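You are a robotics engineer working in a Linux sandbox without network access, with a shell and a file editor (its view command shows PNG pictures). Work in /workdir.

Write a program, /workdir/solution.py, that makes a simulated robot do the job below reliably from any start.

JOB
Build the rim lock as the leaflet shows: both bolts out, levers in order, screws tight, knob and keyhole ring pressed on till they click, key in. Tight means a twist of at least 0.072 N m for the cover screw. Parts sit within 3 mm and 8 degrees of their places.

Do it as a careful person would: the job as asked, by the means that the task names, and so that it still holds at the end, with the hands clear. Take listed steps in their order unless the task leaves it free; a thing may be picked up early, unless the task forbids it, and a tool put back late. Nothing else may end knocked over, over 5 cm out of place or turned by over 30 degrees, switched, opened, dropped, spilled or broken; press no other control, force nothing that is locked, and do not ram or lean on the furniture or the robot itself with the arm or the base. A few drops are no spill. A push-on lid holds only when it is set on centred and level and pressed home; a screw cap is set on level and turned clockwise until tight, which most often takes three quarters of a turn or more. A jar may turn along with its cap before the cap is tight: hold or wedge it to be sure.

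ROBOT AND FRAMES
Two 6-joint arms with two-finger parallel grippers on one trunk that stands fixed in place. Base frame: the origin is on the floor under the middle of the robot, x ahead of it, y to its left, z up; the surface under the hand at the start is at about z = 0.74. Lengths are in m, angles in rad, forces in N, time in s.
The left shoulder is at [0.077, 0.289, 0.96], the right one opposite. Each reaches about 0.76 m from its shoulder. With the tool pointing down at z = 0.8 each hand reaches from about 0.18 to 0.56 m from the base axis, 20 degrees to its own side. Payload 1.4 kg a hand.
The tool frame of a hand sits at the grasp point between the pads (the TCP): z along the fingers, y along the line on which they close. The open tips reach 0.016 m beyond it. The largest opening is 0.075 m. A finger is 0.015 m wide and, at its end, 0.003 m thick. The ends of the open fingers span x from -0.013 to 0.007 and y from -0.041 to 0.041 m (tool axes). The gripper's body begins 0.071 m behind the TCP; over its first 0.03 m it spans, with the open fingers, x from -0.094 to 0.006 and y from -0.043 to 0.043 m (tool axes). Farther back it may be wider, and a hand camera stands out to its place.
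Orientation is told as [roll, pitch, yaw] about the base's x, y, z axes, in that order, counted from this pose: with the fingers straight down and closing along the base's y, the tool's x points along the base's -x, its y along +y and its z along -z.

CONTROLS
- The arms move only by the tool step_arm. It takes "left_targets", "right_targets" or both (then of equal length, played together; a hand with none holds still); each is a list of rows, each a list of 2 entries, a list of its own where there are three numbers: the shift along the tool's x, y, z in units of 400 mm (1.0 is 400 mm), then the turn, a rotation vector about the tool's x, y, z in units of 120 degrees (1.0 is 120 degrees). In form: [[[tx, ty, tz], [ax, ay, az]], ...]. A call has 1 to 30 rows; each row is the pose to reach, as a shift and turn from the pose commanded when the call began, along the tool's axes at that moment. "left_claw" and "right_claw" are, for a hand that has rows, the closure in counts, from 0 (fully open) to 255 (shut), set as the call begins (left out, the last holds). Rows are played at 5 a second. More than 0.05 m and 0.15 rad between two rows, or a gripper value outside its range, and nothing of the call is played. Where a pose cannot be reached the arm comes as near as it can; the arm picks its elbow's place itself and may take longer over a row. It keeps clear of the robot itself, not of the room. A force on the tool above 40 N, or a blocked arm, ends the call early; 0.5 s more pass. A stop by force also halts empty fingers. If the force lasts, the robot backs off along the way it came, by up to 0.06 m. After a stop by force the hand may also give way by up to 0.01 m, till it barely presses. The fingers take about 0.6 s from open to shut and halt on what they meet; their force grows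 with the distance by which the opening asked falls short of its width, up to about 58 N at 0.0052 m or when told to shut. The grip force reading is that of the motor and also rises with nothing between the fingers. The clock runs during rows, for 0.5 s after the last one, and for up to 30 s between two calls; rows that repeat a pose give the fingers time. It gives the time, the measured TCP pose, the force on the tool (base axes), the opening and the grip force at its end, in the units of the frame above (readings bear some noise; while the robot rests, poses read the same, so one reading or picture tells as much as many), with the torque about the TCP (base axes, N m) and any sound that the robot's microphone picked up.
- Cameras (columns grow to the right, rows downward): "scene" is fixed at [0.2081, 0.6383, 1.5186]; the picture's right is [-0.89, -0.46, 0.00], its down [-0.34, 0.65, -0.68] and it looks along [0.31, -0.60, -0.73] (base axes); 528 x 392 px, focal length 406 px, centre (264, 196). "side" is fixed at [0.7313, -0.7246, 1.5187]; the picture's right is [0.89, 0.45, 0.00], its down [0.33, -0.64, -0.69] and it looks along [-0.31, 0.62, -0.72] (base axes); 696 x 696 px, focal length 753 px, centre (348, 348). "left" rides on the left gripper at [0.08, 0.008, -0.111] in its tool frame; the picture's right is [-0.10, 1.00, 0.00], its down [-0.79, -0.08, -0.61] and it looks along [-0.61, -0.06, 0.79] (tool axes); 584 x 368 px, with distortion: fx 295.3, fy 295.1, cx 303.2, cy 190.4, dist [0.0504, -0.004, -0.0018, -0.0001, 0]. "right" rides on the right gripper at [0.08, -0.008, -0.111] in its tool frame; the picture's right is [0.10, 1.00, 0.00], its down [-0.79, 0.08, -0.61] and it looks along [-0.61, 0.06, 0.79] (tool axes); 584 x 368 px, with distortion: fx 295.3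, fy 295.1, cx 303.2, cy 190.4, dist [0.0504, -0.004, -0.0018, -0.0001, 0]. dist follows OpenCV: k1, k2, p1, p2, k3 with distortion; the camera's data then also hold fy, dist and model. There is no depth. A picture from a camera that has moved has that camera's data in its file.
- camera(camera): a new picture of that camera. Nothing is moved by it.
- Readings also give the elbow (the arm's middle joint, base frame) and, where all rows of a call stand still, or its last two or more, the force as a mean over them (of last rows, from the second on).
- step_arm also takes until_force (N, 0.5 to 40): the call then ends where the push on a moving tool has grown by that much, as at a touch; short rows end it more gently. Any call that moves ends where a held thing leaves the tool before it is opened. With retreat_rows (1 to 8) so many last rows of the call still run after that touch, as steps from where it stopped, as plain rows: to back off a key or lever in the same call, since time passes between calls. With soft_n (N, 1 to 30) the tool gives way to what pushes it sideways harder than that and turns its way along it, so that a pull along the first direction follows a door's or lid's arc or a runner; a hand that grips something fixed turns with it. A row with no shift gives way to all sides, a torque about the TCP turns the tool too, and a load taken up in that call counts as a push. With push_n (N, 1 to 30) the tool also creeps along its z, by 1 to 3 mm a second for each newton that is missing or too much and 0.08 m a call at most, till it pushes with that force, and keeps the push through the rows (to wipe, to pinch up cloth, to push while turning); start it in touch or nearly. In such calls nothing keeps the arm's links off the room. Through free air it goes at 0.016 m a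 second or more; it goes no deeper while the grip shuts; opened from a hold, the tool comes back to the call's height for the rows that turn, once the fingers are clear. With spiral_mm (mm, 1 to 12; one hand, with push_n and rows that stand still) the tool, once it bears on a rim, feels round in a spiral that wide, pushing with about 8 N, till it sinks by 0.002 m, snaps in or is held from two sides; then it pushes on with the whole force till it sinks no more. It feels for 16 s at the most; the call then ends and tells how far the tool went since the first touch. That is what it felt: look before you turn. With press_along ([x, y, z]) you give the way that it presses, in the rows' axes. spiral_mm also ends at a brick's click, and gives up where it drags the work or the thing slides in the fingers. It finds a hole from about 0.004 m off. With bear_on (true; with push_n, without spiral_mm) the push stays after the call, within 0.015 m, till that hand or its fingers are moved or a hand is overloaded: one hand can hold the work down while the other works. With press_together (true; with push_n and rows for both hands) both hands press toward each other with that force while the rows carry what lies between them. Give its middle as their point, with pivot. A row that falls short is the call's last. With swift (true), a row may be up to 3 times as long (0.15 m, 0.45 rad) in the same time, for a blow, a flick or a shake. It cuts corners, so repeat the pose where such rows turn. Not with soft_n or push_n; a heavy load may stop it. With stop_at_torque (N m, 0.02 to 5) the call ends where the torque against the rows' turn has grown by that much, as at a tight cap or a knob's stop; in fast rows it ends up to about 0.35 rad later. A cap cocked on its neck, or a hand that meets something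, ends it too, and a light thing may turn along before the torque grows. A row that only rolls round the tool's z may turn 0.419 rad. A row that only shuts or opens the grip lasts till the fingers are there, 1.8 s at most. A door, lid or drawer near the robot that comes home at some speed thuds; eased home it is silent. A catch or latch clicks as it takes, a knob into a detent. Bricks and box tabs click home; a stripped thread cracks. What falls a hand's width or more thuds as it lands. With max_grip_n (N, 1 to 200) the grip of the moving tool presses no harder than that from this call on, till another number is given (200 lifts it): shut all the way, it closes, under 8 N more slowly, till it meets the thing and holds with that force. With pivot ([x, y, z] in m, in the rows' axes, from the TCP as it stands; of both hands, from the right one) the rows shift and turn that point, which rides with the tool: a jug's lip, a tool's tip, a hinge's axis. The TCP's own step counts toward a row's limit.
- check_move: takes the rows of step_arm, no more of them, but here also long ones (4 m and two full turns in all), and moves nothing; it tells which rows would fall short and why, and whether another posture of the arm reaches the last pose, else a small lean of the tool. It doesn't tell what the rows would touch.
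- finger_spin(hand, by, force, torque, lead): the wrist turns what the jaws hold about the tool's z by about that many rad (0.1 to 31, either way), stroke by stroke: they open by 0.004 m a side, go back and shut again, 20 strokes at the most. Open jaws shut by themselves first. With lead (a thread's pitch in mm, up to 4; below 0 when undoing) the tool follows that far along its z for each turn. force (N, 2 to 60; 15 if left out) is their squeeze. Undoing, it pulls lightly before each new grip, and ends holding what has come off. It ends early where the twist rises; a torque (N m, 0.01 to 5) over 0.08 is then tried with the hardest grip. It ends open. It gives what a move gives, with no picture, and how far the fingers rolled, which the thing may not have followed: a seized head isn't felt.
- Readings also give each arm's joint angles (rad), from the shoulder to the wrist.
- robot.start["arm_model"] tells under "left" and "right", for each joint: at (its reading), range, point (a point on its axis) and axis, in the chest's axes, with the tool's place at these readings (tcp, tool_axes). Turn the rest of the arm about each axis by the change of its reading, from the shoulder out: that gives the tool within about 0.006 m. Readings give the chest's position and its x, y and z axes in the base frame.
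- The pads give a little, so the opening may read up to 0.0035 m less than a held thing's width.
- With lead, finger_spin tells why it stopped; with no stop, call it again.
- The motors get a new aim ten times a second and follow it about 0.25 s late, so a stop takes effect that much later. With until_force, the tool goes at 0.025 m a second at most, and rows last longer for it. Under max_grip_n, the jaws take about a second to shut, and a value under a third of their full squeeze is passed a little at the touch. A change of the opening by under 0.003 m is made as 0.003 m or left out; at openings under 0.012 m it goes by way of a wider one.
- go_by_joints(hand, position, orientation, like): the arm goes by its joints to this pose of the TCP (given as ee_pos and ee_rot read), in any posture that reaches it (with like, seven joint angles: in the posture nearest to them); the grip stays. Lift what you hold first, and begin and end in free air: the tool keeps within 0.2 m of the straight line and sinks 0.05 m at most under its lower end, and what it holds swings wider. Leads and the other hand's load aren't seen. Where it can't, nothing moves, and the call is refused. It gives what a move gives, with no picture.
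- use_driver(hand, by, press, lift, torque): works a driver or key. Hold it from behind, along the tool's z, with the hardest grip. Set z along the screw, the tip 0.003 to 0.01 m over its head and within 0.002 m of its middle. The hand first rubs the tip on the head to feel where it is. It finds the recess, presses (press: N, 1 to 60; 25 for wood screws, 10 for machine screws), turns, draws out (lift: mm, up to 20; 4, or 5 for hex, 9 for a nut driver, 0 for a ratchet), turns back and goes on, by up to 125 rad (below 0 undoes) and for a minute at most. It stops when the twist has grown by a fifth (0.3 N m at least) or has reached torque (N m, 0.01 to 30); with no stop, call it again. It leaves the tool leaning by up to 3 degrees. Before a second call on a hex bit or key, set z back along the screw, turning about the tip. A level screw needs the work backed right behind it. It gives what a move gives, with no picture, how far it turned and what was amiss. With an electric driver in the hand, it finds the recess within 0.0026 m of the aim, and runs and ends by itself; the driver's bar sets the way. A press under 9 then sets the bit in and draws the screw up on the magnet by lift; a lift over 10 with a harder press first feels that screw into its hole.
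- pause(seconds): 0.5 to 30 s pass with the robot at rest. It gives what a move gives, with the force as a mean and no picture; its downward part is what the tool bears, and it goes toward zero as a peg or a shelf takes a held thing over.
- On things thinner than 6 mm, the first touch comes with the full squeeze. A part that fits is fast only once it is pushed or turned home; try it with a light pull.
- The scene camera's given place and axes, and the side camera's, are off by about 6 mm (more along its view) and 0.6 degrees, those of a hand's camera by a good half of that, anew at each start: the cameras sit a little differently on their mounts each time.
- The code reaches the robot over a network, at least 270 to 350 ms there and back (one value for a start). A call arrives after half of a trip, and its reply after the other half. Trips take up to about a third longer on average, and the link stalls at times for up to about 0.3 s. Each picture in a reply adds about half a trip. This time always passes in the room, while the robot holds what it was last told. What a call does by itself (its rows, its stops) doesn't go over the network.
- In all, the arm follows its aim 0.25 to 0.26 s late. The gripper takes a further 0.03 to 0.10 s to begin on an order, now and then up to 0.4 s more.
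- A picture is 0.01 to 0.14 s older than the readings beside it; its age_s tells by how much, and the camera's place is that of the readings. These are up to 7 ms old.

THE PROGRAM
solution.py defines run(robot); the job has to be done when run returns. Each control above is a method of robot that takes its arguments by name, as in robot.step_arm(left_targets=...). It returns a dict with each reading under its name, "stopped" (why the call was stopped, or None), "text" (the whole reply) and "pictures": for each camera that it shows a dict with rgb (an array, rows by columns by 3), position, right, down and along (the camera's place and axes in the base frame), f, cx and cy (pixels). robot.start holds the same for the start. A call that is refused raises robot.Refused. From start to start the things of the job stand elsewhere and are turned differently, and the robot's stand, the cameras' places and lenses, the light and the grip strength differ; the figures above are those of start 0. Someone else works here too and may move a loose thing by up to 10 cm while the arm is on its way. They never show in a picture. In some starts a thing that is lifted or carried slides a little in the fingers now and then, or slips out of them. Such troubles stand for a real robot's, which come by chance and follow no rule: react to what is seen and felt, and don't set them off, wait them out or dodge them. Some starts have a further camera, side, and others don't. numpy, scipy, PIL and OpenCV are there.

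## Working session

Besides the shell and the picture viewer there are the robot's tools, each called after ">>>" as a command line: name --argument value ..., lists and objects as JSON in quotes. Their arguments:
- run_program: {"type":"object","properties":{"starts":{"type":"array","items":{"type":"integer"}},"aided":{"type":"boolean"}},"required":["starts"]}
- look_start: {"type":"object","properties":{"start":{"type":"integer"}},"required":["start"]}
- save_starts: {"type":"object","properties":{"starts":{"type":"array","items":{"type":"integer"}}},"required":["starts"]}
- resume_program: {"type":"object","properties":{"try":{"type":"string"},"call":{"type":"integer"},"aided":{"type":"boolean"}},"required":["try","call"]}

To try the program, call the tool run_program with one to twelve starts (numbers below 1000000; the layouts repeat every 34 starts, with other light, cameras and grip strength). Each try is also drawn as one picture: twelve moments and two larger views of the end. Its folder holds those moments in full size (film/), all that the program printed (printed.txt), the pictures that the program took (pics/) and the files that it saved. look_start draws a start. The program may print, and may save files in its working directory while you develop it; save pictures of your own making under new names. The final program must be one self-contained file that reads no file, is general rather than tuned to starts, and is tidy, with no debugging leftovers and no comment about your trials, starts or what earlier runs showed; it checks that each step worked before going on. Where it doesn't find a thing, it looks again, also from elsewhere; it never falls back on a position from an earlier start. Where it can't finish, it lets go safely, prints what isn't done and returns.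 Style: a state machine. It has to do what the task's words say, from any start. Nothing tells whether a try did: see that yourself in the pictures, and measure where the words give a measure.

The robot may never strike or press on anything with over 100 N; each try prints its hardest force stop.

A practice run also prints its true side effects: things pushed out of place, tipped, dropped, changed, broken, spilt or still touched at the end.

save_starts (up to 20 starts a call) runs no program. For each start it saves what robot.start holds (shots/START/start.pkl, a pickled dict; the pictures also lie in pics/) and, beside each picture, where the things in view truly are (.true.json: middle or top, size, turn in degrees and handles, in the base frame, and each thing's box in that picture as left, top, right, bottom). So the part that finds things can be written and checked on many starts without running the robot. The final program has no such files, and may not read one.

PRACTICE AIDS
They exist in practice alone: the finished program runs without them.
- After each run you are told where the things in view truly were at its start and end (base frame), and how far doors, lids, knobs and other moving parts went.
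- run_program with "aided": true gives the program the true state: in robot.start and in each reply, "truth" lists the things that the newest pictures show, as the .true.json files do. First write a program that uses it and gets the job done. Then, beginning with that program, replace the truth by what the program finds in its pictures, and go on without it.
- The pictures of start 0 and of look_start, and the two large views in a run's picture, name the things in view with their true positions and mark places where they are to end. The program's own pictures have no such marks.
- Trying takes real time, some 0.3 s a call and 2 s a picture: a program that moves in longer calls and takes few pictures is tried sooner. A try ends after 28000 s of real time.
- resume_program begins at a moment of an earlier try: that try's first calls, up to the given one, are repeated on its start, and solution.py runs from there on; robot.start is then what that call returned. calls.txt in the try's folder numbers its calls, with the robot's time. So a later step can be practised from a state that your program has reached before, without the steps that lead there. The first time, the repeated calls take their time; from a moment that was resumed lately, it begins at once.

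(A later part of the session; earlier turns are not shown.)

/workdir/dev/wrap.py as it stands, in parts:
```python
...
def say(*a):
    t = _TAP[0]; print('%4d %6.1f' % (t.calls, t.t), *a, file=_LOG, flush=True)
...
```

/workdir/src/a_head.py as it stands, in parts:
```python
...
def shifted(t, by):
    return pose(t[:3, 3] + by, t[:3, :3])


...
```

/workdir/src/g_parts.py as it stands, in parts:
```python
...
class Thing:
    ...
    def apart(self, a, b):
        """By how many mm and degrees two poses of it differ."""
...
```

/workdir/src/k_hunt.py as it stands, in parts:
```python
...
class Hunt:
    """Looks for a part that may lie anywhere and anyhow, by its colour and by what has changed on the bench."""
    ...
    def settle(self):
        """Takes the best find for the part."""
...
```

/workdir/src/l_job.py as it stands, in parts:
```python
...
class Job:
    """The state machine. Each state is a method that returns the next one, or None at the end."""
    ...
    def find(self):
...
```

```bash
cd /workdir && cat src/l_job.py
```

```text
# ---------------------------------------------------------------- the job

class Job:
    """The state machine. Each state is a method that returns the next one, or None at the end."""
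    PATIENCE = 12

    def __init__(self, robot):
        self.robot = robot
        self.bench = Bench([Arm(robot, side) for side in ("right", "left")])
        self.part = self.plan = self.hold = self.hunt = None
        self.setbacks, self.uncovered = 0, False

    def step(self, state):
        """Runs one state. A setback leads to recovery, and too many with one part to giving up."""
        try:
            return state()
        except (Setback, ValueError, self.robot.Refused) as setback:
            print(f"{state.__name__}: {setback}")
            self.setbacks += 1
            return self.recover if self.setbacks <= self.PATIENCE else self.give_up

    @property
    def due(self):
        """The part whose turn it is."""
        return next((part for part in self.bench.parts if not part.fitted), None)

    @property
    def home(self):
        return self.bench.case.where @ self.part.home

    @property
    def leniency(self):
        """With each setback, a little less has to show of a part for it to count as seen."""
        return max(0.9 ** self.setbacks, 0.6)

    # ---- getting hold of a part

    def survey(self):
        for arm in self.bench.arms:
            arm.park()
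        self.bench.survey()
        return self.next_part

    def next_part(self):
        self.part = self.due
        if not self.part:
            return self.finish
        return self.find if self.part.where is None or self.part.tumbled else self.choose

    def sighted(self, view):
        """Corrects the pose of the lying part by a close picture, and tells whether that shows it."""
        part = self.part
        doubt = sigmas((1.5, 1.5, 1), (2, 2, 3)) if part.tumbled else sigmas((1.5, 1.5, 0.5), (0.3, 0.3, 3))
        yaws = [0] if part.is_round(part.where) else steps(9, 3)
        score, where = track(self.bench.match([view], part, part.where), part.at_rest(part.where), pose(part.middle),
                             doubt, (steps(7, 1), steps(7, 1), [0], [0], [0], yaws))
        if score > self.leniency * part.least_score:
            part.where = where
        return part.where is where

    def confirm(self, view):
        if not self.sighted(view):
            raise Setback(f"the {self.part.name} is not where it was")

    def choose(self):
        if self.part is not self.due:
            return self.next_part
        self.part.where = self.part.at_rest(self.part.where)
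        self.plan = Planner(self.bench, self.part).best()
        if not np.isfinite(self.plan.cost):
            raise Setback(f"no hand can get at the {self.part.name}")
        return self.pick if self.plan.drag is None else self.drag

    def drag(self):
        arm, part, grip = self.bench.use(self.plan.arm), self.part, self.plan.grip
        arm.set_opening(grip.width)
        arm.travel(shifted(part.where @ grip.tool, 20 * Z))
        self.confirm(arm.look())
        arm.move(shifted(part.where @ grip.tool, 3 * Z), 4.0)
        arm.drag(self.plan.drag)
        part.where = shifted(part.where, self.plan.drag)
        self.setbacks += 1
        return self.find if self.setbacks <= self.PATIENCE else self.give_up

    def pick(self):
        arm, part, grip = self.bench.use(self.plan.arm), self.part, self.plan.grip
        way = way_in(part.where @ grip.tool)
        opening = roomiest_opening(part.where @ grip.tool, grip.width, grip.slack, self.bench.others())
        arm.set_opening(opening if opening >= grip.width + 11 else grip.width + 14)
        arm.travel(shifted(part.where @ grip.tool, 45 * way))
        self.confirm(arm.look())
        if opening < grip.width + 11:
            arm.set_opening(opening)
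        arm.ease(shifted(part.where @ grip.tool, 18 * way))
        self.confirm(arm.look())
        arm.land(part.where @ grip.tool, way, 12, self.aim_again)
        self.take_hold(arm, grip, part.where)
        self.hold.inspect(arm.look())
        arm.move(shifted(arm.tool, 45 * Z), 8.0)
        self.see_held()
        return self.fit if self.plan.stop is None else self.hand_over if self.plan.taker else self.set_down

    def aim_again(self):
        self.sighted(self.plan.arm.look())
        return self.part.where @ self.plan.grip.tool

    def take_hold(self, arm, grip, where):
        hold = Hold(self.bench, arm, self.part, grip, where)
        if not hold.firm:
            raise Setback(f"the fingers missed the {self.part.name}")
        self.hold = hold

    def see_held(self):
        """Looks at the part in the fingers, and returns the picture."""
        view, hidden = self.hold.arm.look(), self.part.colour == "steel" and not self.hold.grip.final
        if not self.hold.firm or self.hold.inspect(view) < (0 if hidden else 0.8 * self.leniency ** 3 * self.part.least_score):
            raise Setback(f"the {self.part.name} is not in the fingers as it should be")
        return view

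    def let_go(self, way):
        hold, self.hold = self.hold, None
        hold.let_go(way)

    def set_down(self):
        hold, stop, part = self.hold, self.plan.stop, self.part
        self.bench.use(hold.arm).travel(hold.tool_for(shifted(stop, 35 * Z)))
        hold.inspect(hold.arm.look())
        hold.arm.ease(*[hold.tool_for(shifted(stop, height * Z)) for height in (7, 5, 3, 1, 0, -1, -1.5)], force=0.6)
        self.let_go(40 * way_in(hold.arm.tool))
        part.lay(part.where, 5)
        return self.choose if not part.tumbled and self.sighted(hold.arm.look()) else self.find

    def hand_over(self):
        giving, taker, grip, part = self.hold, self.plan.taker, self.plan.taker_grip, self.part
        giver = giving.arm
        giver.travel(giving.tool_for(self.plan.stop))
        self.see_held()
        where, fingers = giving.where, [(shape, giver.tool @ place) for shape, place in hand_shapes(giver.opening)]
        taker.set_opening(roomiest_opening(where @ grip.tool, grip.width, grip.slack, [(part.shape, where), *fingers]))
        taker.travel(where @ grip.tool @ pose(-45 * Z))
        for back in (18, 0):
            where = giving.seen_from(taker.look())
            taker.land(where @ grip.tool @ pose(-back * Z), -taker.tool[:3, 2], 10)
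        self.take_hold(taker, grip, where)
        giving.let_go(-45 * giver.tool[:3, 2])
        self.hold.seen_from(giver.look())
        giver.park()
        self.see_held()
        return self.fit

    # ---- putting it in

    def sight_home(self):
        view = self.see_held()
        return self.bench.sight_lock(view, (self.part.shape, self.hold.where)) @ self.part.home

    def fit(self):
        hold, part, arm = self.hold, self.part, self.hold.arm
        if not Planner(self.bench, part).face_home(hold):
            raise Setback(f"the {part.name} sits badly in the fingers")
        arm.travel(hold.tool_for(shifted(self.home, Z * (part.entry + 18))))
        home = self.sight_home()
        for _ in range(4):
            arm.ease(hold.tool_for(shifted(home, Z * (part.entry + 7))))
            home = self.sight_home()
            if hold.feel_in(home):
                if part.slides:
                    hold.line_up(home)
                self.let_go(Z * (part.entry + 22))
                part.where = shifted(self.home, Z * (4 if part.finish == "screw" else 0))
                return self.fasten
        raise Setback(f"the {part.name} would not go in")

    def fasten(self):
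        if self.part.fast or not self.part.finish:
            return self.check
        return self.screw_down if self.part.finish == "screw" else self.press_home

    def press_home(self):
        part = self.part
        plan = Planner(self.bench, part).for_pressing()
        if not np.isfinite(plan.cost):
            raise Setback(f"no hand can press the {part.name} on")
        arm, grip = self.bench.use(plan.arm), plan.grip
        arm.set_opening(grip.width + grip.slack)
        arm.travel(shifted(self.home @ grip.tool, 25 * Z))
        home = shifted(self.bench.sight_lock(arm.look()) @ part.home, Z)
        arm.land(home @ grip.tool, Z, 12)
        self.take_hold(arm, grip, home)
        arm.press()
        if not arm.clicked:
            raise Setback(f"the {part.name} did not click")
        self.let_go(Z * (part.entry + 22))
        return self.check

    def screw_down(self):
        spinner = Spinner(self.bench, self.part)
        height = spinner.measure()
        for _ in range(7):
            spinner.run_down(max(height, 1.0))
            height = spinner.measure()
            if height < 2 and spinner.tighten():
                self.part.fast = True
                return self.check
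        raise Setback(f"the {self.part.name} would not tighten")

    def check(self):
        hunt = Hunt(self.bench, self.part, self.leniency)
        if not hunt.at_home():
            raise Setback(f"the {self.part.name} is not seen in its place")
        return self.accept(hunt)

    def accept(self, hunt):
        """Notes the part as fitted, and how the lock looks with it."""
        self.part.where, self.part.fitted = self.home, True
        self.bench.lock_views = [hunt.revisit(before).keep(self.bench.things) for before in self.bench.lock_views]
        self.plan, self.setbacks = None, 0
        return self.next_part

    # ---- setbacks

    def recover(self):
        """Gets the empty hands clear. A part that is still held is set down, and any other is looked for."""
        if self.plan:
            self.part.failed_grips += [grip.tool for grip in (self.plan.grip, self.plan.taker_grip) if grip]
            self.plan = None
        if self.hold:
            self.hold.arm.take(self.robot.pause(seconds=1))
            if not self.hold.firm:
                self.part.where, self.hold = self.hold.where, None
        for arm in self.bench.arms:
            if not arm.parked and not (self.hold and self.hold.arm is arm):
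                arm.withdraw()
        if self.part:
            return self.put_back if self.hold else self.find
        return self.next_part if self.bench.lock_views else self.survey

    def put_back(self):
        self.plan = Plan(stop=Planner(self.bench, self.part).way_down(self.hold))
        return self.set_down

    def find(self):
        part, cover = self.part, self.bench.named["cover"]
        if part.where is not None:
            part.last_seen = part.where
        hunt = self.hunt = self.hunt or Hunt(self.bench, part, self.leniency)
        sure, self.hunt = hunt.find(), None
        if not (sure or self.uncovered or cover.fitted or cover.where is None):
            return self.uncover
        hunt.settle()
        if not part.is_in(self.home):
            return self.choose
        return self.fasten if part.finish and not part.fast else self.accept(hunt)

    def uncover(self):
        """Sets the cover aside, since what is missing may lie under it."""
        missing, self.part, self.uncovered = self.part, self.bench.named["cover"], True
        missing.last_seen = self.part.where
        self.plan = Planner(self.bench, self.part).aside()
        return self.pick if np.isfinite(self.plan.cost) else self.next_part

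    def give_up(self):
        """Sets down what is held, gets the hands clear and says what is left to do."""
        if self.hold and self.step(self.put_back) == self.set_down:
            self.step(self.set_down)
        self.hold = None
        self.step(self.recover)
        self.step(self.finish)
        print("Not done:", ", ".join(part.name for part in self.bench.parts if not part.fitted) or "parking the hands")

    def finish(self):
        for arm in self.bench.arms:
            arm.park()


def run(robot):
    job = Job(robot)
    state = job.survey
    while state:
        state = job.step(state)
```

```bash
cd /workdir && cat dev/wrap.py && ls runs/052_start1048 && cat tools/dryall.py && ls dev tools && cat tools/picfile.py
```

```text
# ================================================================ development wrapper
import zlib, pickle, time, io, os, traceback
VERBOSE = False; _T0 = time.time()
_TRIM = __import__('ctypes').CDLL('libc.so.6').malloc_trim
class Tap:
    def __init__(s, robot, calls=0): s.r, s.start, s.calls, s.t, s.last = robot, robot.start, calls, 0.0, None
    def __getattr__(s, name):
        def call(**kw):
            _TRIM(0); out = getattr(s.r, name)(**kw); s.calls += 1; s.t = out.get('time', s.t); s.last = out
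            odd = [l for l in out.get('text', '').split('\n') if l and not l.startswith(('left_', 'right_', 'chest', 'time', 'stops so far', 'left joints allow', 'right joints allow'))]
            if odd and name != 'camera': say('   <%s %s> %s' % (name, {k: v for k, v in kw.items() if 'targets' not in k and k != 'press_along'}, ' | '.join(odd)[:500]), {k: out[k] for k in out if 'sound' in k})
            return out
        return call
_LOG = open('log.txt', 'w'); _EV = open('events.pkl', 'wb'); _TAP = [None]; _JOB = [None]; _N = [0]
def say(*a):
    t = _TAP[0]; print('%4d %6.1f' % (t.calls, t.t), *a, file=_LOG, flush=True)
def f1(v): return '[' + ' '.join('%.1f' % x for x in v) + ']'
def tw(t): return f1(t[:3]) + f1(np.degrees(t[3:]))
def _name(shape): return next((k for k, v in globals().items() if v is shape), None)
def _rec(v): return dict(vid=v.vid, origin=getattr(v, 'origin', None), picture=dict(v.picture, rgb=None), camera=v.camera, side=v.arm.side, opening=v.opening, mount=v.arm.mount, reading=v.reading)
def _vid(v):
    pickle.dump(('view', _rec(v)), _EV); return v.vid
_look = Arm.look
def look(self):
    v = _look(self); v.vid, v.opening = _TAP[0].calls, self.opening; return v
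Arm.look = look
_scene = lambda d: {t.name: w for t, w in d.items()}
_add, _examine, _convincing, _suspects = Hunt.add, Hunt.examine, Hunt.convincing, Hunt.suspects
def add(self, view, before=None):
    pickle.dump(('add', self.part.name, _vid(view), before and _vid(before), before and _scene(before.scene), {t.name: t.where for t in self.bench.things}, _TAP[0].calls), _EV); _EV.flush()
    self.views = getattr(self, 'views', []) + [view.vid]
    return _add(self, view, before)
def examine(self, spot):
    say('   EXAMINE', f1(spot)); self.fits = []; n = len(self.finds); r = _examine(self, spot)
    pickle.dump(('examine', self.part.name, list(getattr(self, 'views', [])), spot, self.part.where, self.fits, _TAP[0].calls), _EV); _EV.flush()
    say('   fits', ' '.join('%.2f' % s for s, _ in self.fits), 'views', getattr(self, 'views', [])[-8:], '->', r, [('%.2f' % w, f1(apply(p, self.part.shape.centre)), np.round(p[2, :3], 2).tolist()) for w, p in self.finds[n:]]); return r
_hfit = Hunt.fit
def hfit(self, views, guess):
    r = _hfit(self, views, guess); self.fits.append(r); return r
def convincing(self, score, agreement):
    say('   CONVINCING', self.part.name, 'score %.2f agreement %.2f' % (score, agreement)); return _convincing(self, score, agreement)
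def suspects(self):
    r = _suspects(self); say('   suspects', *[f1(s[:2]) for s in r[:6]], 'last', f1(self.last)); return r
Hunt.add, Hunt.examine, Hunt.convincing, Hunt.suspects, Hunt.fit = add, examine, convincing, suspects, hfit
_step = Job.step
def step(self, state):
    def traced():
        try: return state()
        except Exception as e:
            say('SETBACK', state.__name__, self.part and self.part.name, repr(e) if isinstance(e, Setback) else traceback.format_exc()); raise
    traced.__name__ = state.__name__
    return _step(self, traced)
Job.step = step
_press = Arm.press
def press(self):
    t = self.tool; _press(self); say('    pressed', self.clicked, tw(twist_between(t, self.tool, 10 * Z)))
Arm.press = press
_tp = Arm.try_play
def try_play(self, aims, **k):
    r = _tp(self, aims, **k); F = np.array(self.reply[self.side + '_wrist_force'])
    if np.linalg.norm(F) > 12: say('      force', f1(F))
    return r
Arm.try_play = try_play
def _fit(kind, views, shape, others, guess, found, score):
    ids = [_vid(v) for v in views]
    pickle.dump(('fit', kind, ids, _name(shape), [(_name(s), w) for s, w in others], guess, found, score, _TAP[0].calls), _EV); _EV.flush()
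    say('   %s v%s %s score %.2f moved %s' % (kind, ids, _name(shape), score, tw(twist_between(guess, found, shape.centre))))
_track = track
def track(match, guess, *a, **k):
    s, f = _track(match, guess, *a, **k); _fit('track', match.views, match.shape, match.others, guess, f, s); return s, f
_ease = Arm.ease
def ease(self, target, *onward, **k):
    _ease(self, target, *onward, **k); say('      ease', 'onward' * bool(onward), tw(twist_between((target, *onward)[-1], self.tool, TIPS)))
Arm.ease = ease
_land = Arm.land
def land(self, target, *a):
    c = _TAP[0].calls; _land(self, target, *a); say('    landed in', _TAP[0].calls - c, tw(twist_between(target, self.tool, 16 * Z)))
Arm.land = land
_tap, _push, _feel, _line = Hold.tap, Hold.push, Hold.feel_in, Hold.line_up
def tap(self, home, spot, rim, swing):
    r = _tap(self, home, spot, rim, swing); say('     tap', f1(spot), 'rim %.1f swing %.1f' % (rim, swing), '->', f1(r)); return r
def push(self, home, start):
    r = _push(self, home, start); say('     push ->', f1(r)); return r
def feel_in(self, home):
    c = _TAP[0].calls; r = _feel(self, home); say('    FEEL', self.part.name, r, 'calls', _TAP[0].calls - c, tw(twist_between(home, self.where, self.part.tip))); return r
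def line_up(self, home):
    c = _TAP[0].calls; _line(self, home); say('    lined up in', _TAP[0].calls - c, f1(self.offset(home) @ home[:3, :3]))
Hold.tap, Hold.push, Hold.feel_in, Hold.line_up = tap, push, feel_in, line_up
_travel = Arm.travel
def travel(self, target):
    t = _TAP[0].t; _travel(self, target); say('    travel %s %.1f s' % (self.side, _TAP[0].t - t), tw(twist_between(target, self.tool, (0, 0, 0))))
Arm.travel = travel
_so = Arm.set_opening
def set_opening(self, width, *a):
    t = self.tool; _so(self, width, *a); say('    opening %s %.1f -> %.1f' % (self.side, width, self.opening), 'tool went', f1((self.tool - t)[:3, 3]))
Arm.set_opening = set_opening
_cb = colour_balance
def colour_balance(rgb): return np.ones(3, np.float32) if rgb is None else _cb(rgb)
KEEP = ('where', 'tumbled', 'fitted', 'failed_grips', 'fast', 'last_seen', 'found_at')
def snapshot(job, state):
    b = job.bench; things = b.things
    d = dict(start=dict(_TAP[0].start), state=state.__name__, part=job.part and job.part.name, calls=_TAP[0].calls,
             arms=[{k: v for k, v in vars(a).items() if k not in ('robot', 'linkage', 'reply', 'ground')} for a in b.arms],
             things={t.name: {k: getattr(t, k) for k in KEEP if hasattr(t, k)} for t in things},
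             bench={k: v for k, v in vars(b).items() if k in ('rounds',)}, clutter=b.clutter and vars(b.clutter))
    if d['clutter'] and not os.path.exists('clutter.pkl'): pickle.dump({k: v if k in ('low', 'edge') else np.clip(v, 0, 40).astype(np.int8) for k, v in d['clutter'].items()}, open('clutter.pkl', 'wb'))
    d['clutter'] = bool(d['clutter']); d['job'] = dict(uncovered=job.uncovered, setbacks=job.setbacks)
    d['refs'] = {k: [dict(_rec(v), scene=_scene(v.scene)) for v in getattr(b, k)] for k in ('bench_views', 'lock_views')}
    d['start']['pictures'] = {k: dict(p, rgb=None) for k, p in d['start']['pictures'].items()}
    grip = lambda g: g and vars(g); side = lambda a: a and b.arms.index(a)
    if job.plan: p = job.plan; d['plan'] = (p.cost, side(p.arm), grip(p.grip), p.stop, side(p.taker), grip(p.taker_grip), p.drag)
    if job.hold: h = job.hold; d['hold'] = (side(h.arm), grip(h.grip), {k: v for k, v in vars(h).items() if k not in ('bench', 'arm', 'part', 'grip')})
    os.makedirs('snap', exist_ok=True); pickle.dump(d, open('snap/%d.pkl' % d['calls'], 'wb'))
    if d['state'] == 'fasten': pickle.dump(d, open('snap/%d.fasten' % d['calls'], 'wb'))
def restore(d, tap):
    tap.start, tap.calls = d['start'], d['calls']; job = Job(tap); b = job.bench
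    for a, v in zip(b.arms, d['arms']): vars(a).update(v)
    for t in b.things: vars(t).update({k: v for k, v in d["things"].get(t.name, {}).items() if k != 'last_seen' or np.shape(v) == (4, 4)})
    vars(b).update(d['bench'])
    if d['clutter']: b.clutter = Clutter.__new__(Clutter); vars(b.clutter).update({'edge': (130, 0), **d['clutter']})
    for a in b.arms:
        if b.clutter: a.ground = b
    vars(job).update(d.get('job', {}))
    for k, recs in d.get('refs', {}).items():
        for r in recs:
            v = View(dict(r['picture'], rgb=cv2.imdecode(r['jpg'], 1)), r['camera']); v.arm = next(a for a in b.arms if a.side == r['side'])
            v.balance = v.arm.balance; v.vid, v.origin, v.opening, v.reading, v.shapes = r['vid'], r['origin'], r['opening'], r['reading'], hand_shapes(r['opening'])
            v.hand = [(s, inv(v.arm.mount) @ w) for s, w in v.shapes]; v.scene = {t: r["scene"].get(t.name) for t in b.things}; getattr(b, k).append(v)
    b.views = list(b.bench_views)
    job.part = d['part'] and b.named[d['part']]
    grip = lambda g: g and Grip(**{'slack': 8.0, **g}); arm = lambda k: None if k is None else b.arms[k]
    if 'plan' in d: p = d['plan']; job.plan = Plan(p[0], arm(p[1]), grip(p[2]), p[3], arm(p[4]), grip(p[5]), *p[6:])
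    if 'hold' in d:
        h = job.hold = Hold.__new__(Hold); h.bench, h.arm, h.part, h.grip = b, arm(d['hold'][0]), job.part, grip(d['hold'][1]); vars(h).update(d['hold'][2])
    return job, getattr(job, d['state'])
def run(robot):
    tap = _TAP[0] = Tap(robot); Tap.Refused = robot.Refused; t0 = time.time()
    if RESUME: job, state = restore(pickle.loads(zlib.decompress(__import__('base64').b85decode(RESUME))), tap)
    else: job = Job(tap); state = job.survey
    _JOB[0] = job
    if START_STATE: state = getattr(job, START_STATE)
    while state:
        snapshot(job, state); name = state.__name__
        if STOP(job, name): break
        say('==', name, job.part and job.part.name, '(real %.0f s, cpu %.0f s, %d MB)' % (time.time() - t0, time.process_time(), __import__('resource').getrusage(0).ru_maxrss // 1024))
        try:
            state = job.step(state) if hasattr(job, 'step') else state()
        except Exception as e:
            say(traceback.format_exc()); print('EXC', name, job.part and job.part.name, repr(e)); break
        if name == 'choose' and job.plan and job.plan.arm:
            p = job.plan; tilt = lambda T: '%.0f°' % np.degrees(np.arccos(-T[2, 2]))
            say('   plan', p.arm.side, 'cost %.1f' % p.cost, 'width', p.grip.width, 'at', f1(job.part.middle), 'tilt', tilt(job.part.where @ p.grip.tool), 'drag ' + f1(p.drag) if p.drag is not None else 'handover' if p.taker else 'relay to ' + f1(p.stop[:3, 3]) if p.stop is not None else 'direct')
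    print('calls', tap.calls, 'sim %.0f' % tap.t, 'real %.0f' % (time.time() - t0), 'fitted', sum(p.fitted for p in job.bench.parts))
calls.txt
clutter.pkl
events.pkl
film.png
log.txt
printed.txt
snap
solution.py
"""dryall.py RUN CALL: plays the built solution.py (made with --resume RUN CALL) against a kinematic stand-in, to catch coding slips"""
import sys,os,pickle,json,cv2,time
RUN_=sys.argv[1]; os.makedirs('/tmp/dry',exist_ok=True); os.chdir('/tmp/dry')
exec(compile(open('/workdir/solution.py').read(),'solution.py','exec'))
pic={s:dict(json.load(open(f'/workdir/runs/{RUN_}/pics/000_{s}.json')),rgb=cv2.imread(f'/workdir/runs/{RUN_}/pics/000_{s}.png')[:,:,::-1].copy()) for s in('left','right')}
class Dry:
    class Refused(Exception): pass
    start=None; P=None; t=0.0
    def init(s):
        if s.P is None: A=_JOB[0].bench.arms; s.P={a.side:a.aim.copy() for a in A}; s.op={a.side:a.opening/1000 for a in A}; s.A={a.side:a for a in A}
    def reply(s,text=''):
        s.init(); r=dict(stopped=None,text=text,time=s.t)
        for k,T in s.P.items():
            a=s.A[k]
            if a.weight: T=a.linkage.tool(a.linkage.joints(T)+a.droop(a.true_pose(T)))
            r[k+'_ee_pos']=T[:3,3]/1000; r[k+'_ee_rot']=Rotation.from_matrix(T[:3,:3]@HAND_DOWN).as_euler('xyz'); r[k+'_opening']=s.op[k]; r[k+'_wrist_force']=[0,0,0]
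        return r
    def step_arm(s,**kw):
        s.init(); f=3 if kw.get('swift') else 1; json.dumps(kw)
        for k in s.P:
            if k+'_targets' in kw:
                T0=s.P[k]; assert len(kw[k+'_targets'])<=30; s.t+=.5+.2*len(kw[k+'_targets'])
                for t,a in kw[k+'_targets']:
                    T=T0@pose(np.array(t)*400,rot(np.radians(np.array(a)*120))); assert np.linalg.norm((T-s.P[k])[:3,3])<50*f and angle_between(T,s.P[k])<8.6*f,(np.linalg.norm((T-s.P[k])[:3,3]),angle_between(T,s.P[k])); s.P[k]=T
            if k+'_claw' in kw:
                j=_JOB[0]; g=j.plan and (j.plan.taker_grip if j.plan.taker is s.A[k] else j.plan.grip)
                s.op[k]=max(.075*(1-kw[k+'_claw']/255),(g.width-.5)/1000 if g and kw[k+'_claw']==255 else 0, 0.008 if j.part and 'screw' in j.part.name and not j.hold else 0)
        return s.reply('heard: snap' if sys._getframe(4).f_code.co_name=='press' else '')
    def go_by_joints(s,**kw): json.dumps(kw); s.init(); s.P[kw['hand']]=s.A[kw['hand']].aim.copy(); return s.reply()
    def pause(s,**kw): s.t+=.5; return s.reply()
    def camera(s,camera): return dict(pictures={camera:pic[camera]},text='')
    def finger_spin(s,**kw): json.dumps(kw); return s.reply('fingers rolled: 0.3; rose to the torque')
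_t=track
def track(match,guess,*a,**k): _t(match,guess,*a,**k); return 0.6,guess
_c=Hunt.convincing; Hunt.convincing=lambda s,a,b:_c(s,a,b) or True
_f=Hold.firm; Hold.firm=property(lambda s:True)
_m=Spinner.measure if 'Spinner' in globals() else None
def measure(s): _m(s); s.n=getattr(s,'n',0)+1; return 3.0 if s.n==1 else 0.5
Spinner.measure=measure
run(Dry())
import resource; print('max RSS MB',resource.getrusage(resource.RUSAGE_SELF).ru_maxrss//1024)
dev:
cases.pkl
kin0.py
leaflets.pkl
params0.py
survey.py
wrap.py
x1.py
x10.py
x11.py
x12.py
x13.py
x2.py
x3.py
x4.py
x5.py
x6.py
x7.py
x8.py
x9.py

tools:
athome.py
ba.py
cache.py
calfit.py
cands.py
cands2.py
checks.py
cluttermaps.py
dimfit.py
dry.py
dryall.py
edges.py
edgeshow.py
ev.py
examfeat.py
examined.py
exams.py
feel.py
finder.py
fing.py
fitparts.py
handfit.py
handfit2.py
hunt.py
inhand.py
jumps.py
kinfit.py
landings.py
landjoints.py
lands.py
lands2.py
layouts.py
lib.py
mem.py
mk.py
mont.py
mosaic.py
multi.py
near.py
offline.py
oldclutter.py
ortho.py
partlog.py
picfile.py
picks.py
plans.py
relocate.py
resnap.py
resteel.py
resurvey.py
scores.py
sfm.py
snap.py
stack.py
stats.py
steel.py
story.py
sub.py
surveyed.py
truth.py
import glob,os,functools
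def folder(run): return f'/workdir/runs/{run}' if os.path.exists(f'/workdir/runs/{run}') else glob.glob(f'/workdir/runs/{run}*')[0]
@functools.lru_cache(None)
def _map(run):
    d=folder(run); calls=[int(l.split()[0]) for l in open(d+'/calls.txt') if l.split()[-1]=='camera']
    pics=sorted((int(os.path.basename(f).split('_')[0]),f) for f in glob.glob(d+'/pics/*.png')); pics=[f for n,f in pics if n]
    return dict(zip(calls[::-1],pics[::-1]))
def picfile(run,vid): return _map(run)[vid]
```

```bash
cd /workdir && cat src/i_bench.py
```

```text
# ---------------------------------------------------------------- what is known of the bench

class Bench:
    """The things on the bench, where they are, and the pictures that tell so."""
    HEADROOM, CLOSE = 22, (200, 230, 270, 340, 420)
    SPOTS = np.array(list(itertools.product(range(170, 820, 20), range(-530, 540, 20), [TABLE])))

    def __init__(self, arms):
        self.arms = arms
        self.case, self.rack, self.stand, self.driver = fixtures()
        self.parts = [*works(), *trim()]
        self.named = {part.name: part for part in self.parts}
        self.things = [self.case, self.rack, self.stand, self.driver, *self.parts]
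        self.views, self.bench_views, self.lock_views = [], [], []
        self.rounds = 0
        self.clutter = None

    def others(self, *things):
        return [(other.shape, other.where) for other in self.things if other.where is not None and other not in things]

    def over_lock(self, point, margin):
        return all(np.abs(apply(inv(self.case.where), point)[:2]) < np.add((75, 56), margin))

    def match(self, views, part, where):
        """A match for a part near a pose, by the cue that shows its edges best there."""
        cue = "shade" if self.over_lock(apply(where, part.shape.centre), 5) else part.cue
        return Match(views, part.shape, self.others(part), cue)

    def roof(self, points):
        """The height of whatever stands on the bench beneath or beside each point."""
        heights = self.clutter.roof(points)
        for shape, where in self.others():
            corners = apply(where, np.vstack(shape.corners))
            near = ((points > corners.min(0) - 20) & (points < corners.max(0) + 20))[..., :2].all(-1)
            heights[near] = np.maximum(heights[near], corners[:, 2].max())
        return heights

    def leaflet_gap(self, points):
        return self.clutter.leaflet_gap(points)

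    def use(self, arm):
        """Gets the other arm out of the way of this one."""
        for other in self.arms:
            if other is not arm:
                other.park()
        return arm

    def look_at(self, spot, distances=CLOSE):
        """A picture of a spot from the hand that can see it from most nearly above."""
        def awkwardness(arm):
            tools, flaws = arm.vantages(spot, distances)
            return (flaws + 0.05 * arm.effort(tools)).min(initial=np.inf)
        return self.use(min(self.arms, key=awkwardness)).look_at(spot, distances)

    def look_twice(self, spot, distances=CLOSE, details=()):
        """Two pictures of a spot, and of some details round it, from well apart; none if it is out of reach."""
        pairs = []
        for arm in self.arms:
            tools, flaws = arm.vantages(spot, distances)
            if len(details) and len(tools):
                own = next(view for view in self.bench_views if view.arm is arm)
                flaws += 3 * (1 - clarity(own, tools @ arm.mount, details)).sum(1)
            pairs.append((*arm.stereo(spot, tools, flaws), arm))
        _, tools, arm = min(pairs, key=lambda pair: pair[0])
        return [self.look_from(arm, tool) for tool in tools]

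    def look_from(self, arm, tool):
        self.use(arm).open_wide()
        arm.travel(tool)
        return arm.look()

    # ---- surveying

    def look_round(self):
        """Takes pictures till every spot of the bench has been in plain sight, each time from other places."""
        rng, views, wanted = np.random.default_rng(self.rounds), [], np.ones(len(self.SPOTS), np.float32)
        self.rounds += 1
        for arm in self.arms:
            self.use(arm).open_wide()
            own = arm.sign * self.SPOTS[:, 1] > 0
            spots = rng.choice(self.SPOTS[own], 200)
            tools = np.concatenate([rng.permutation(arm.vantages(spot, [340])[0])[:12] for spot in spots])
            clarities, chosen = clarity(arm.look(), tools @ arm.mount, self.SPOTS), []
            while (gains := np.minimum(clarities, wanted) @ (own * wanted ** 2)).max() > 1.5:
                chosen.append(gains.argmax())
                wanted = np.maximum(wanted - clarities[chosen[-1]], 0)
            while chosen:
                views.append(self.look_from(arm, tools[chosen.pop(arm.effort(tools[chosen]).argmin())]))
        return views

    def calibrate(self, sightings):
        adjust(self.arms, sightings)
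        for view in self.views:
            view.arm.place(view)

    def settle_case(self, sightings):
        """Calibrates on the largest group of sightings of the case that agree."""
        poses = [sighting.view.camera @ sighting.seen for sighting in sightings]
        agree = np.array([[np.linalg.norm((a - b)[:3, 3]) < 50 and angle_between(a, b) < 15 for b in poses] for a in poses])
        best = np.argmax(agree @ [sighting.score for sighting in sightings])
        self.case.where = poses[best]
        self.calibrate(list(itertools.compress(sightings, agree[best])))

    def survey(self):
        """Finds the case, measures the arms against it, and then finds everything else."""
        self.bench_views = self.look_round()
        self.views += self.bench_views
        for arm in self.arms:
            own = [view for view in self.views if view.arm is arm]
            arm.find_eye([view.picture for view in own])
            for view in own:
                arm.place(view)
        self.views += [self.look_at(place[:3, 3], [380]) for _, place in likely_places(self.case, pose(), self.views, [], 1)]
        sightings = list(filter(None, (first_sighting(self.case, view) for view in self.views)))
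        if not sightings:
            raise Setback("the lock case was not found")
        self.settle_case(sightings)
        for arm in self.arms[::-1]:
            for tool in varied_vantages(arm, self.case.middle, 6):
                self.views.append(self.look_from(arm, tool))
                sightings += filter(None, [first_sighting(self.case, self.views[-1])])
        self.settle_case(sightings)
        plain = [part for part in self.parts if part.colour != "steel"]
        things = [self.rack, self.stand, *sorted(plain, key=lambda part: -part.shape.radius)]
        for _ in range(2):
            for thing in things:
                self.locate(thing, self.views)
            self.calibrate([sighting for view in self.views for thing in (self.case, *things)
                            if thing.where is not None and (sighting := next_sighting(thing, view, self.others(thing)))])
            self.clutter = Clutter(self.views, [(shape, where) for shape, where in self.others() if shape.radius > 50])
        self.locate(self.driver, self.views)
        self.named["spindle"].where = None if self.stand.where is None else shifted(self.stand.where, Z * 4)
        for name in ("key", "spring", "first screw", "second screw"):
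            self.identify(self.named[name], self.views)
        self.clutter = Clutter(self.views, self.others())
        for arm in self.arms:
            arm.ground = self
        seats = np.vstack([apply(self.case.where @ part.home, part.shape.some(8)) for part in self.parts])
        self.lock_views = [self.register(view) for view in self.look_twice(self.case.middle, (230, 260, 290), seats)]
        for view in self.bench_views + self.lock_views:
            view.keep(self.things)
        self.views = []

    def off_leaflet(self, points):
        return self.clutter is None or self.leaflet_gap(points * (1, 1, 0) + TABLE * Z) > 6

    def on_rack(self, points):
        return self.rack.where is not None and gaps(points, [(RACK, self.rack.where)]) < Shape.REACH

    def sightings(self, thing, views):
        """The places at which some pictures may show a thing, as (likelihood, pose), the likeliest first."""
        for rest in thing.rests:
            if apply(rest, np.vstack(thing.shape.corners))[:, 2].min() < 10:
                found = search(thing, rest, views, self.others(thing), self.off_leaflet)
            else:
                found = search(thing, rest, views, self.others(thing, self.rack), self.on_rack)
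            if found and found[0][0] > 0.4 * thing.least_score:
                return found
        return []

    def locate(self, thing, views):
        """Looks for a thing in some pictures, and tells how likely it is to lie where it was found."""
        likelihood, thing.where = (self.sightings(thing, views) or [(0, None)])[0]
        thing.tumbled = likelihood > 0 and thing.cue == "tint" and sunk_share(thing.shape, thing.where, self.others(thing)) > 0.02
        return likelihood

    def identify(self, part, views):
        """Locates a part with close looks at its likeliest places, since from afar a stain or a glint may pass for it."""
        part.where = None
        for _, where in self.sightings(part, views)[:4]:
            views += self.look_twice(apply(where, part.shape.centre))
            if self.locate(part, views) > 0.5 * part.least_score + 0.12:
                break

    def sight_lock(self, view, *in_front):
        """The case's pose as a close picture has it."""
        cover = self.named["cover"]
        anchor, place = (cover, cover.home) if cover.fitted else (self.case, pose())
        match = Match([view], anchor.shape, [*self.others(anchor), *in_front])
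        _, found = track(match, anchor.where, pose(anchor.middle), sigmas((1.5, 1.5, 0.6), (0.3, 0.3, 0.7)),
                         (steps(6, 1), steps(6, 1), [0], [0], [0], steps(2, 1)))
        return found @ inv(place)

    def register(self, view):
        """Corrects a picture's camera so that it shows the case where that is known to be."""
        view.camera = self.case.where @ inv(self.sight_lock(view)) @ view.camera
        return view


class Clutter:
    """Where the table ends, or bears something that is none of the known things."""
    HEIGHT, LAYER = 28, 12

    def __init__(self, views, known):
        chart = Chart(views, TABLE + 3, known, "table")
        x, y = np.moveaxis(chart.cells[..., :2], -1, 0)
        taken = ndimage.binary_opening(chart.looks[0] < -0.5, np.ones((4, 4)))
        leaflet = ndimage.binary_opening(taken & (x > LEAFLET_FOOT) & (np.abs(y) < 500), np.ones((12, 50)))
        foot = ndimage.minimum_filter1d(np.where(leaflet, x, np.inf).min(0), 25)
        heights = np.where(leaflet, np.minimum((x - foot) / LEAFLET_SLOPE, LEAFLET_TOP), -1)
        heights[-1] = LEAFLET_TOP
        self.edge = front_edge(chart.cells, chart.looks[0])
        taken |= self.inward(chart.cells) < 0
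        for shape, where in known:
            if shape is COVER:    # what it lies on stays behind
                taken |= (np.abs(apply(inv(where), chart.cells)[..., :2]) < shape.high[:2]).all(-1)
        self.low = chart.low
        self.distances = np.array([ndimage.distance_transform_edt(~solid).astype(np.float16) * Chart.CELL for solid in (
            taken, *[heights >= level for level in range(0, LEAFLET_TOP + 1, self.LAYER)])])

    def _at(self, layers, points):
        cells = np.clip(np.rint((points[..., :2] - self.low) / Chart.CELL), 0, np.array(self.distances.shape[1:]) - 1)
        return self.distances[(layers, *np.moveaxis(cells.astype(int), -1, 0))]

    def gap(self, points):
        return np.maximum(self._at(0, points), points[..., 2] - TABLE - self.HEIGHT)

    def inward(self, points):
        """How far points lie within the table's front edge."""
        return points[..., 0] - self.edge[0] - self.edge[1] * points[..., 1]

    def roof(self, points):
        tall = np.where(points[..., 0] > LEAFLET_FOOT + 80, 100, self.HEIGHT + 10)
        return TABLE + np.where(self._at(0, points) < 20, tall, 10)

    def leaflet_gap(self, points):
        """How far points stay from the leaflet that leans at the back of the bench."""
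        up = points[..., 2] - TABLE
        return np.maximum(self._at(1 + up.clip(0, LEAFLET_TOP).astype(int) // self.LAYER, points), up - LEAFLET_TOP)
```

```bash
cd /workdir && cat dev/x12.py && cat > dev/x14.py <<'E'
_np0 = Job.next_part; _once = []
def next_part(self):
    if not _once:
        _once.append(1)
        for name in ('spring', 'second screw', 'green lever'):
            part = self.bench.named[name]
            if part.where is None: say('not surveyed', name); continue
            was = part.where; part.last_seen = shifted(was, np.array([30., 20, 0])) if name != 'second screw' else was
            hunt = Hunt(self.bench, part); t = time.time(); sure = hunt.find()
            try: hunt.settle(); say('SMOKE', name, sure, part.apart(was, part.where), part.tumbled, 'real %.0f' % (time.time() - t))
            except Setback as e: say('SMOKE', name, 'lost', e); part.where = was
    return _np0(self)
Job.next_part = next_part
E
python3 tools/mk.py --stop "time.time()-_T0>700 or job.part is not None and job.part.name=='yellow lever'" --extra dev/x14.py; grep -n '"green lever"\|lever"' src/g_parts.py | head
```

```text
_sv = Job.survey
def survey(self):
    r = _sv(self)
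    for p in self.bench.parts:
        if 'lever' in p.name or 'screw' in p.name or p.name == 'deadbolt': p.fitted = True
    return r
Job.survey = survey
162414
178:        yield Part(f"{colour} lever", LEVER, colour, [lying(LEVER, height=14), lying(LEVER)], tail, None,
```

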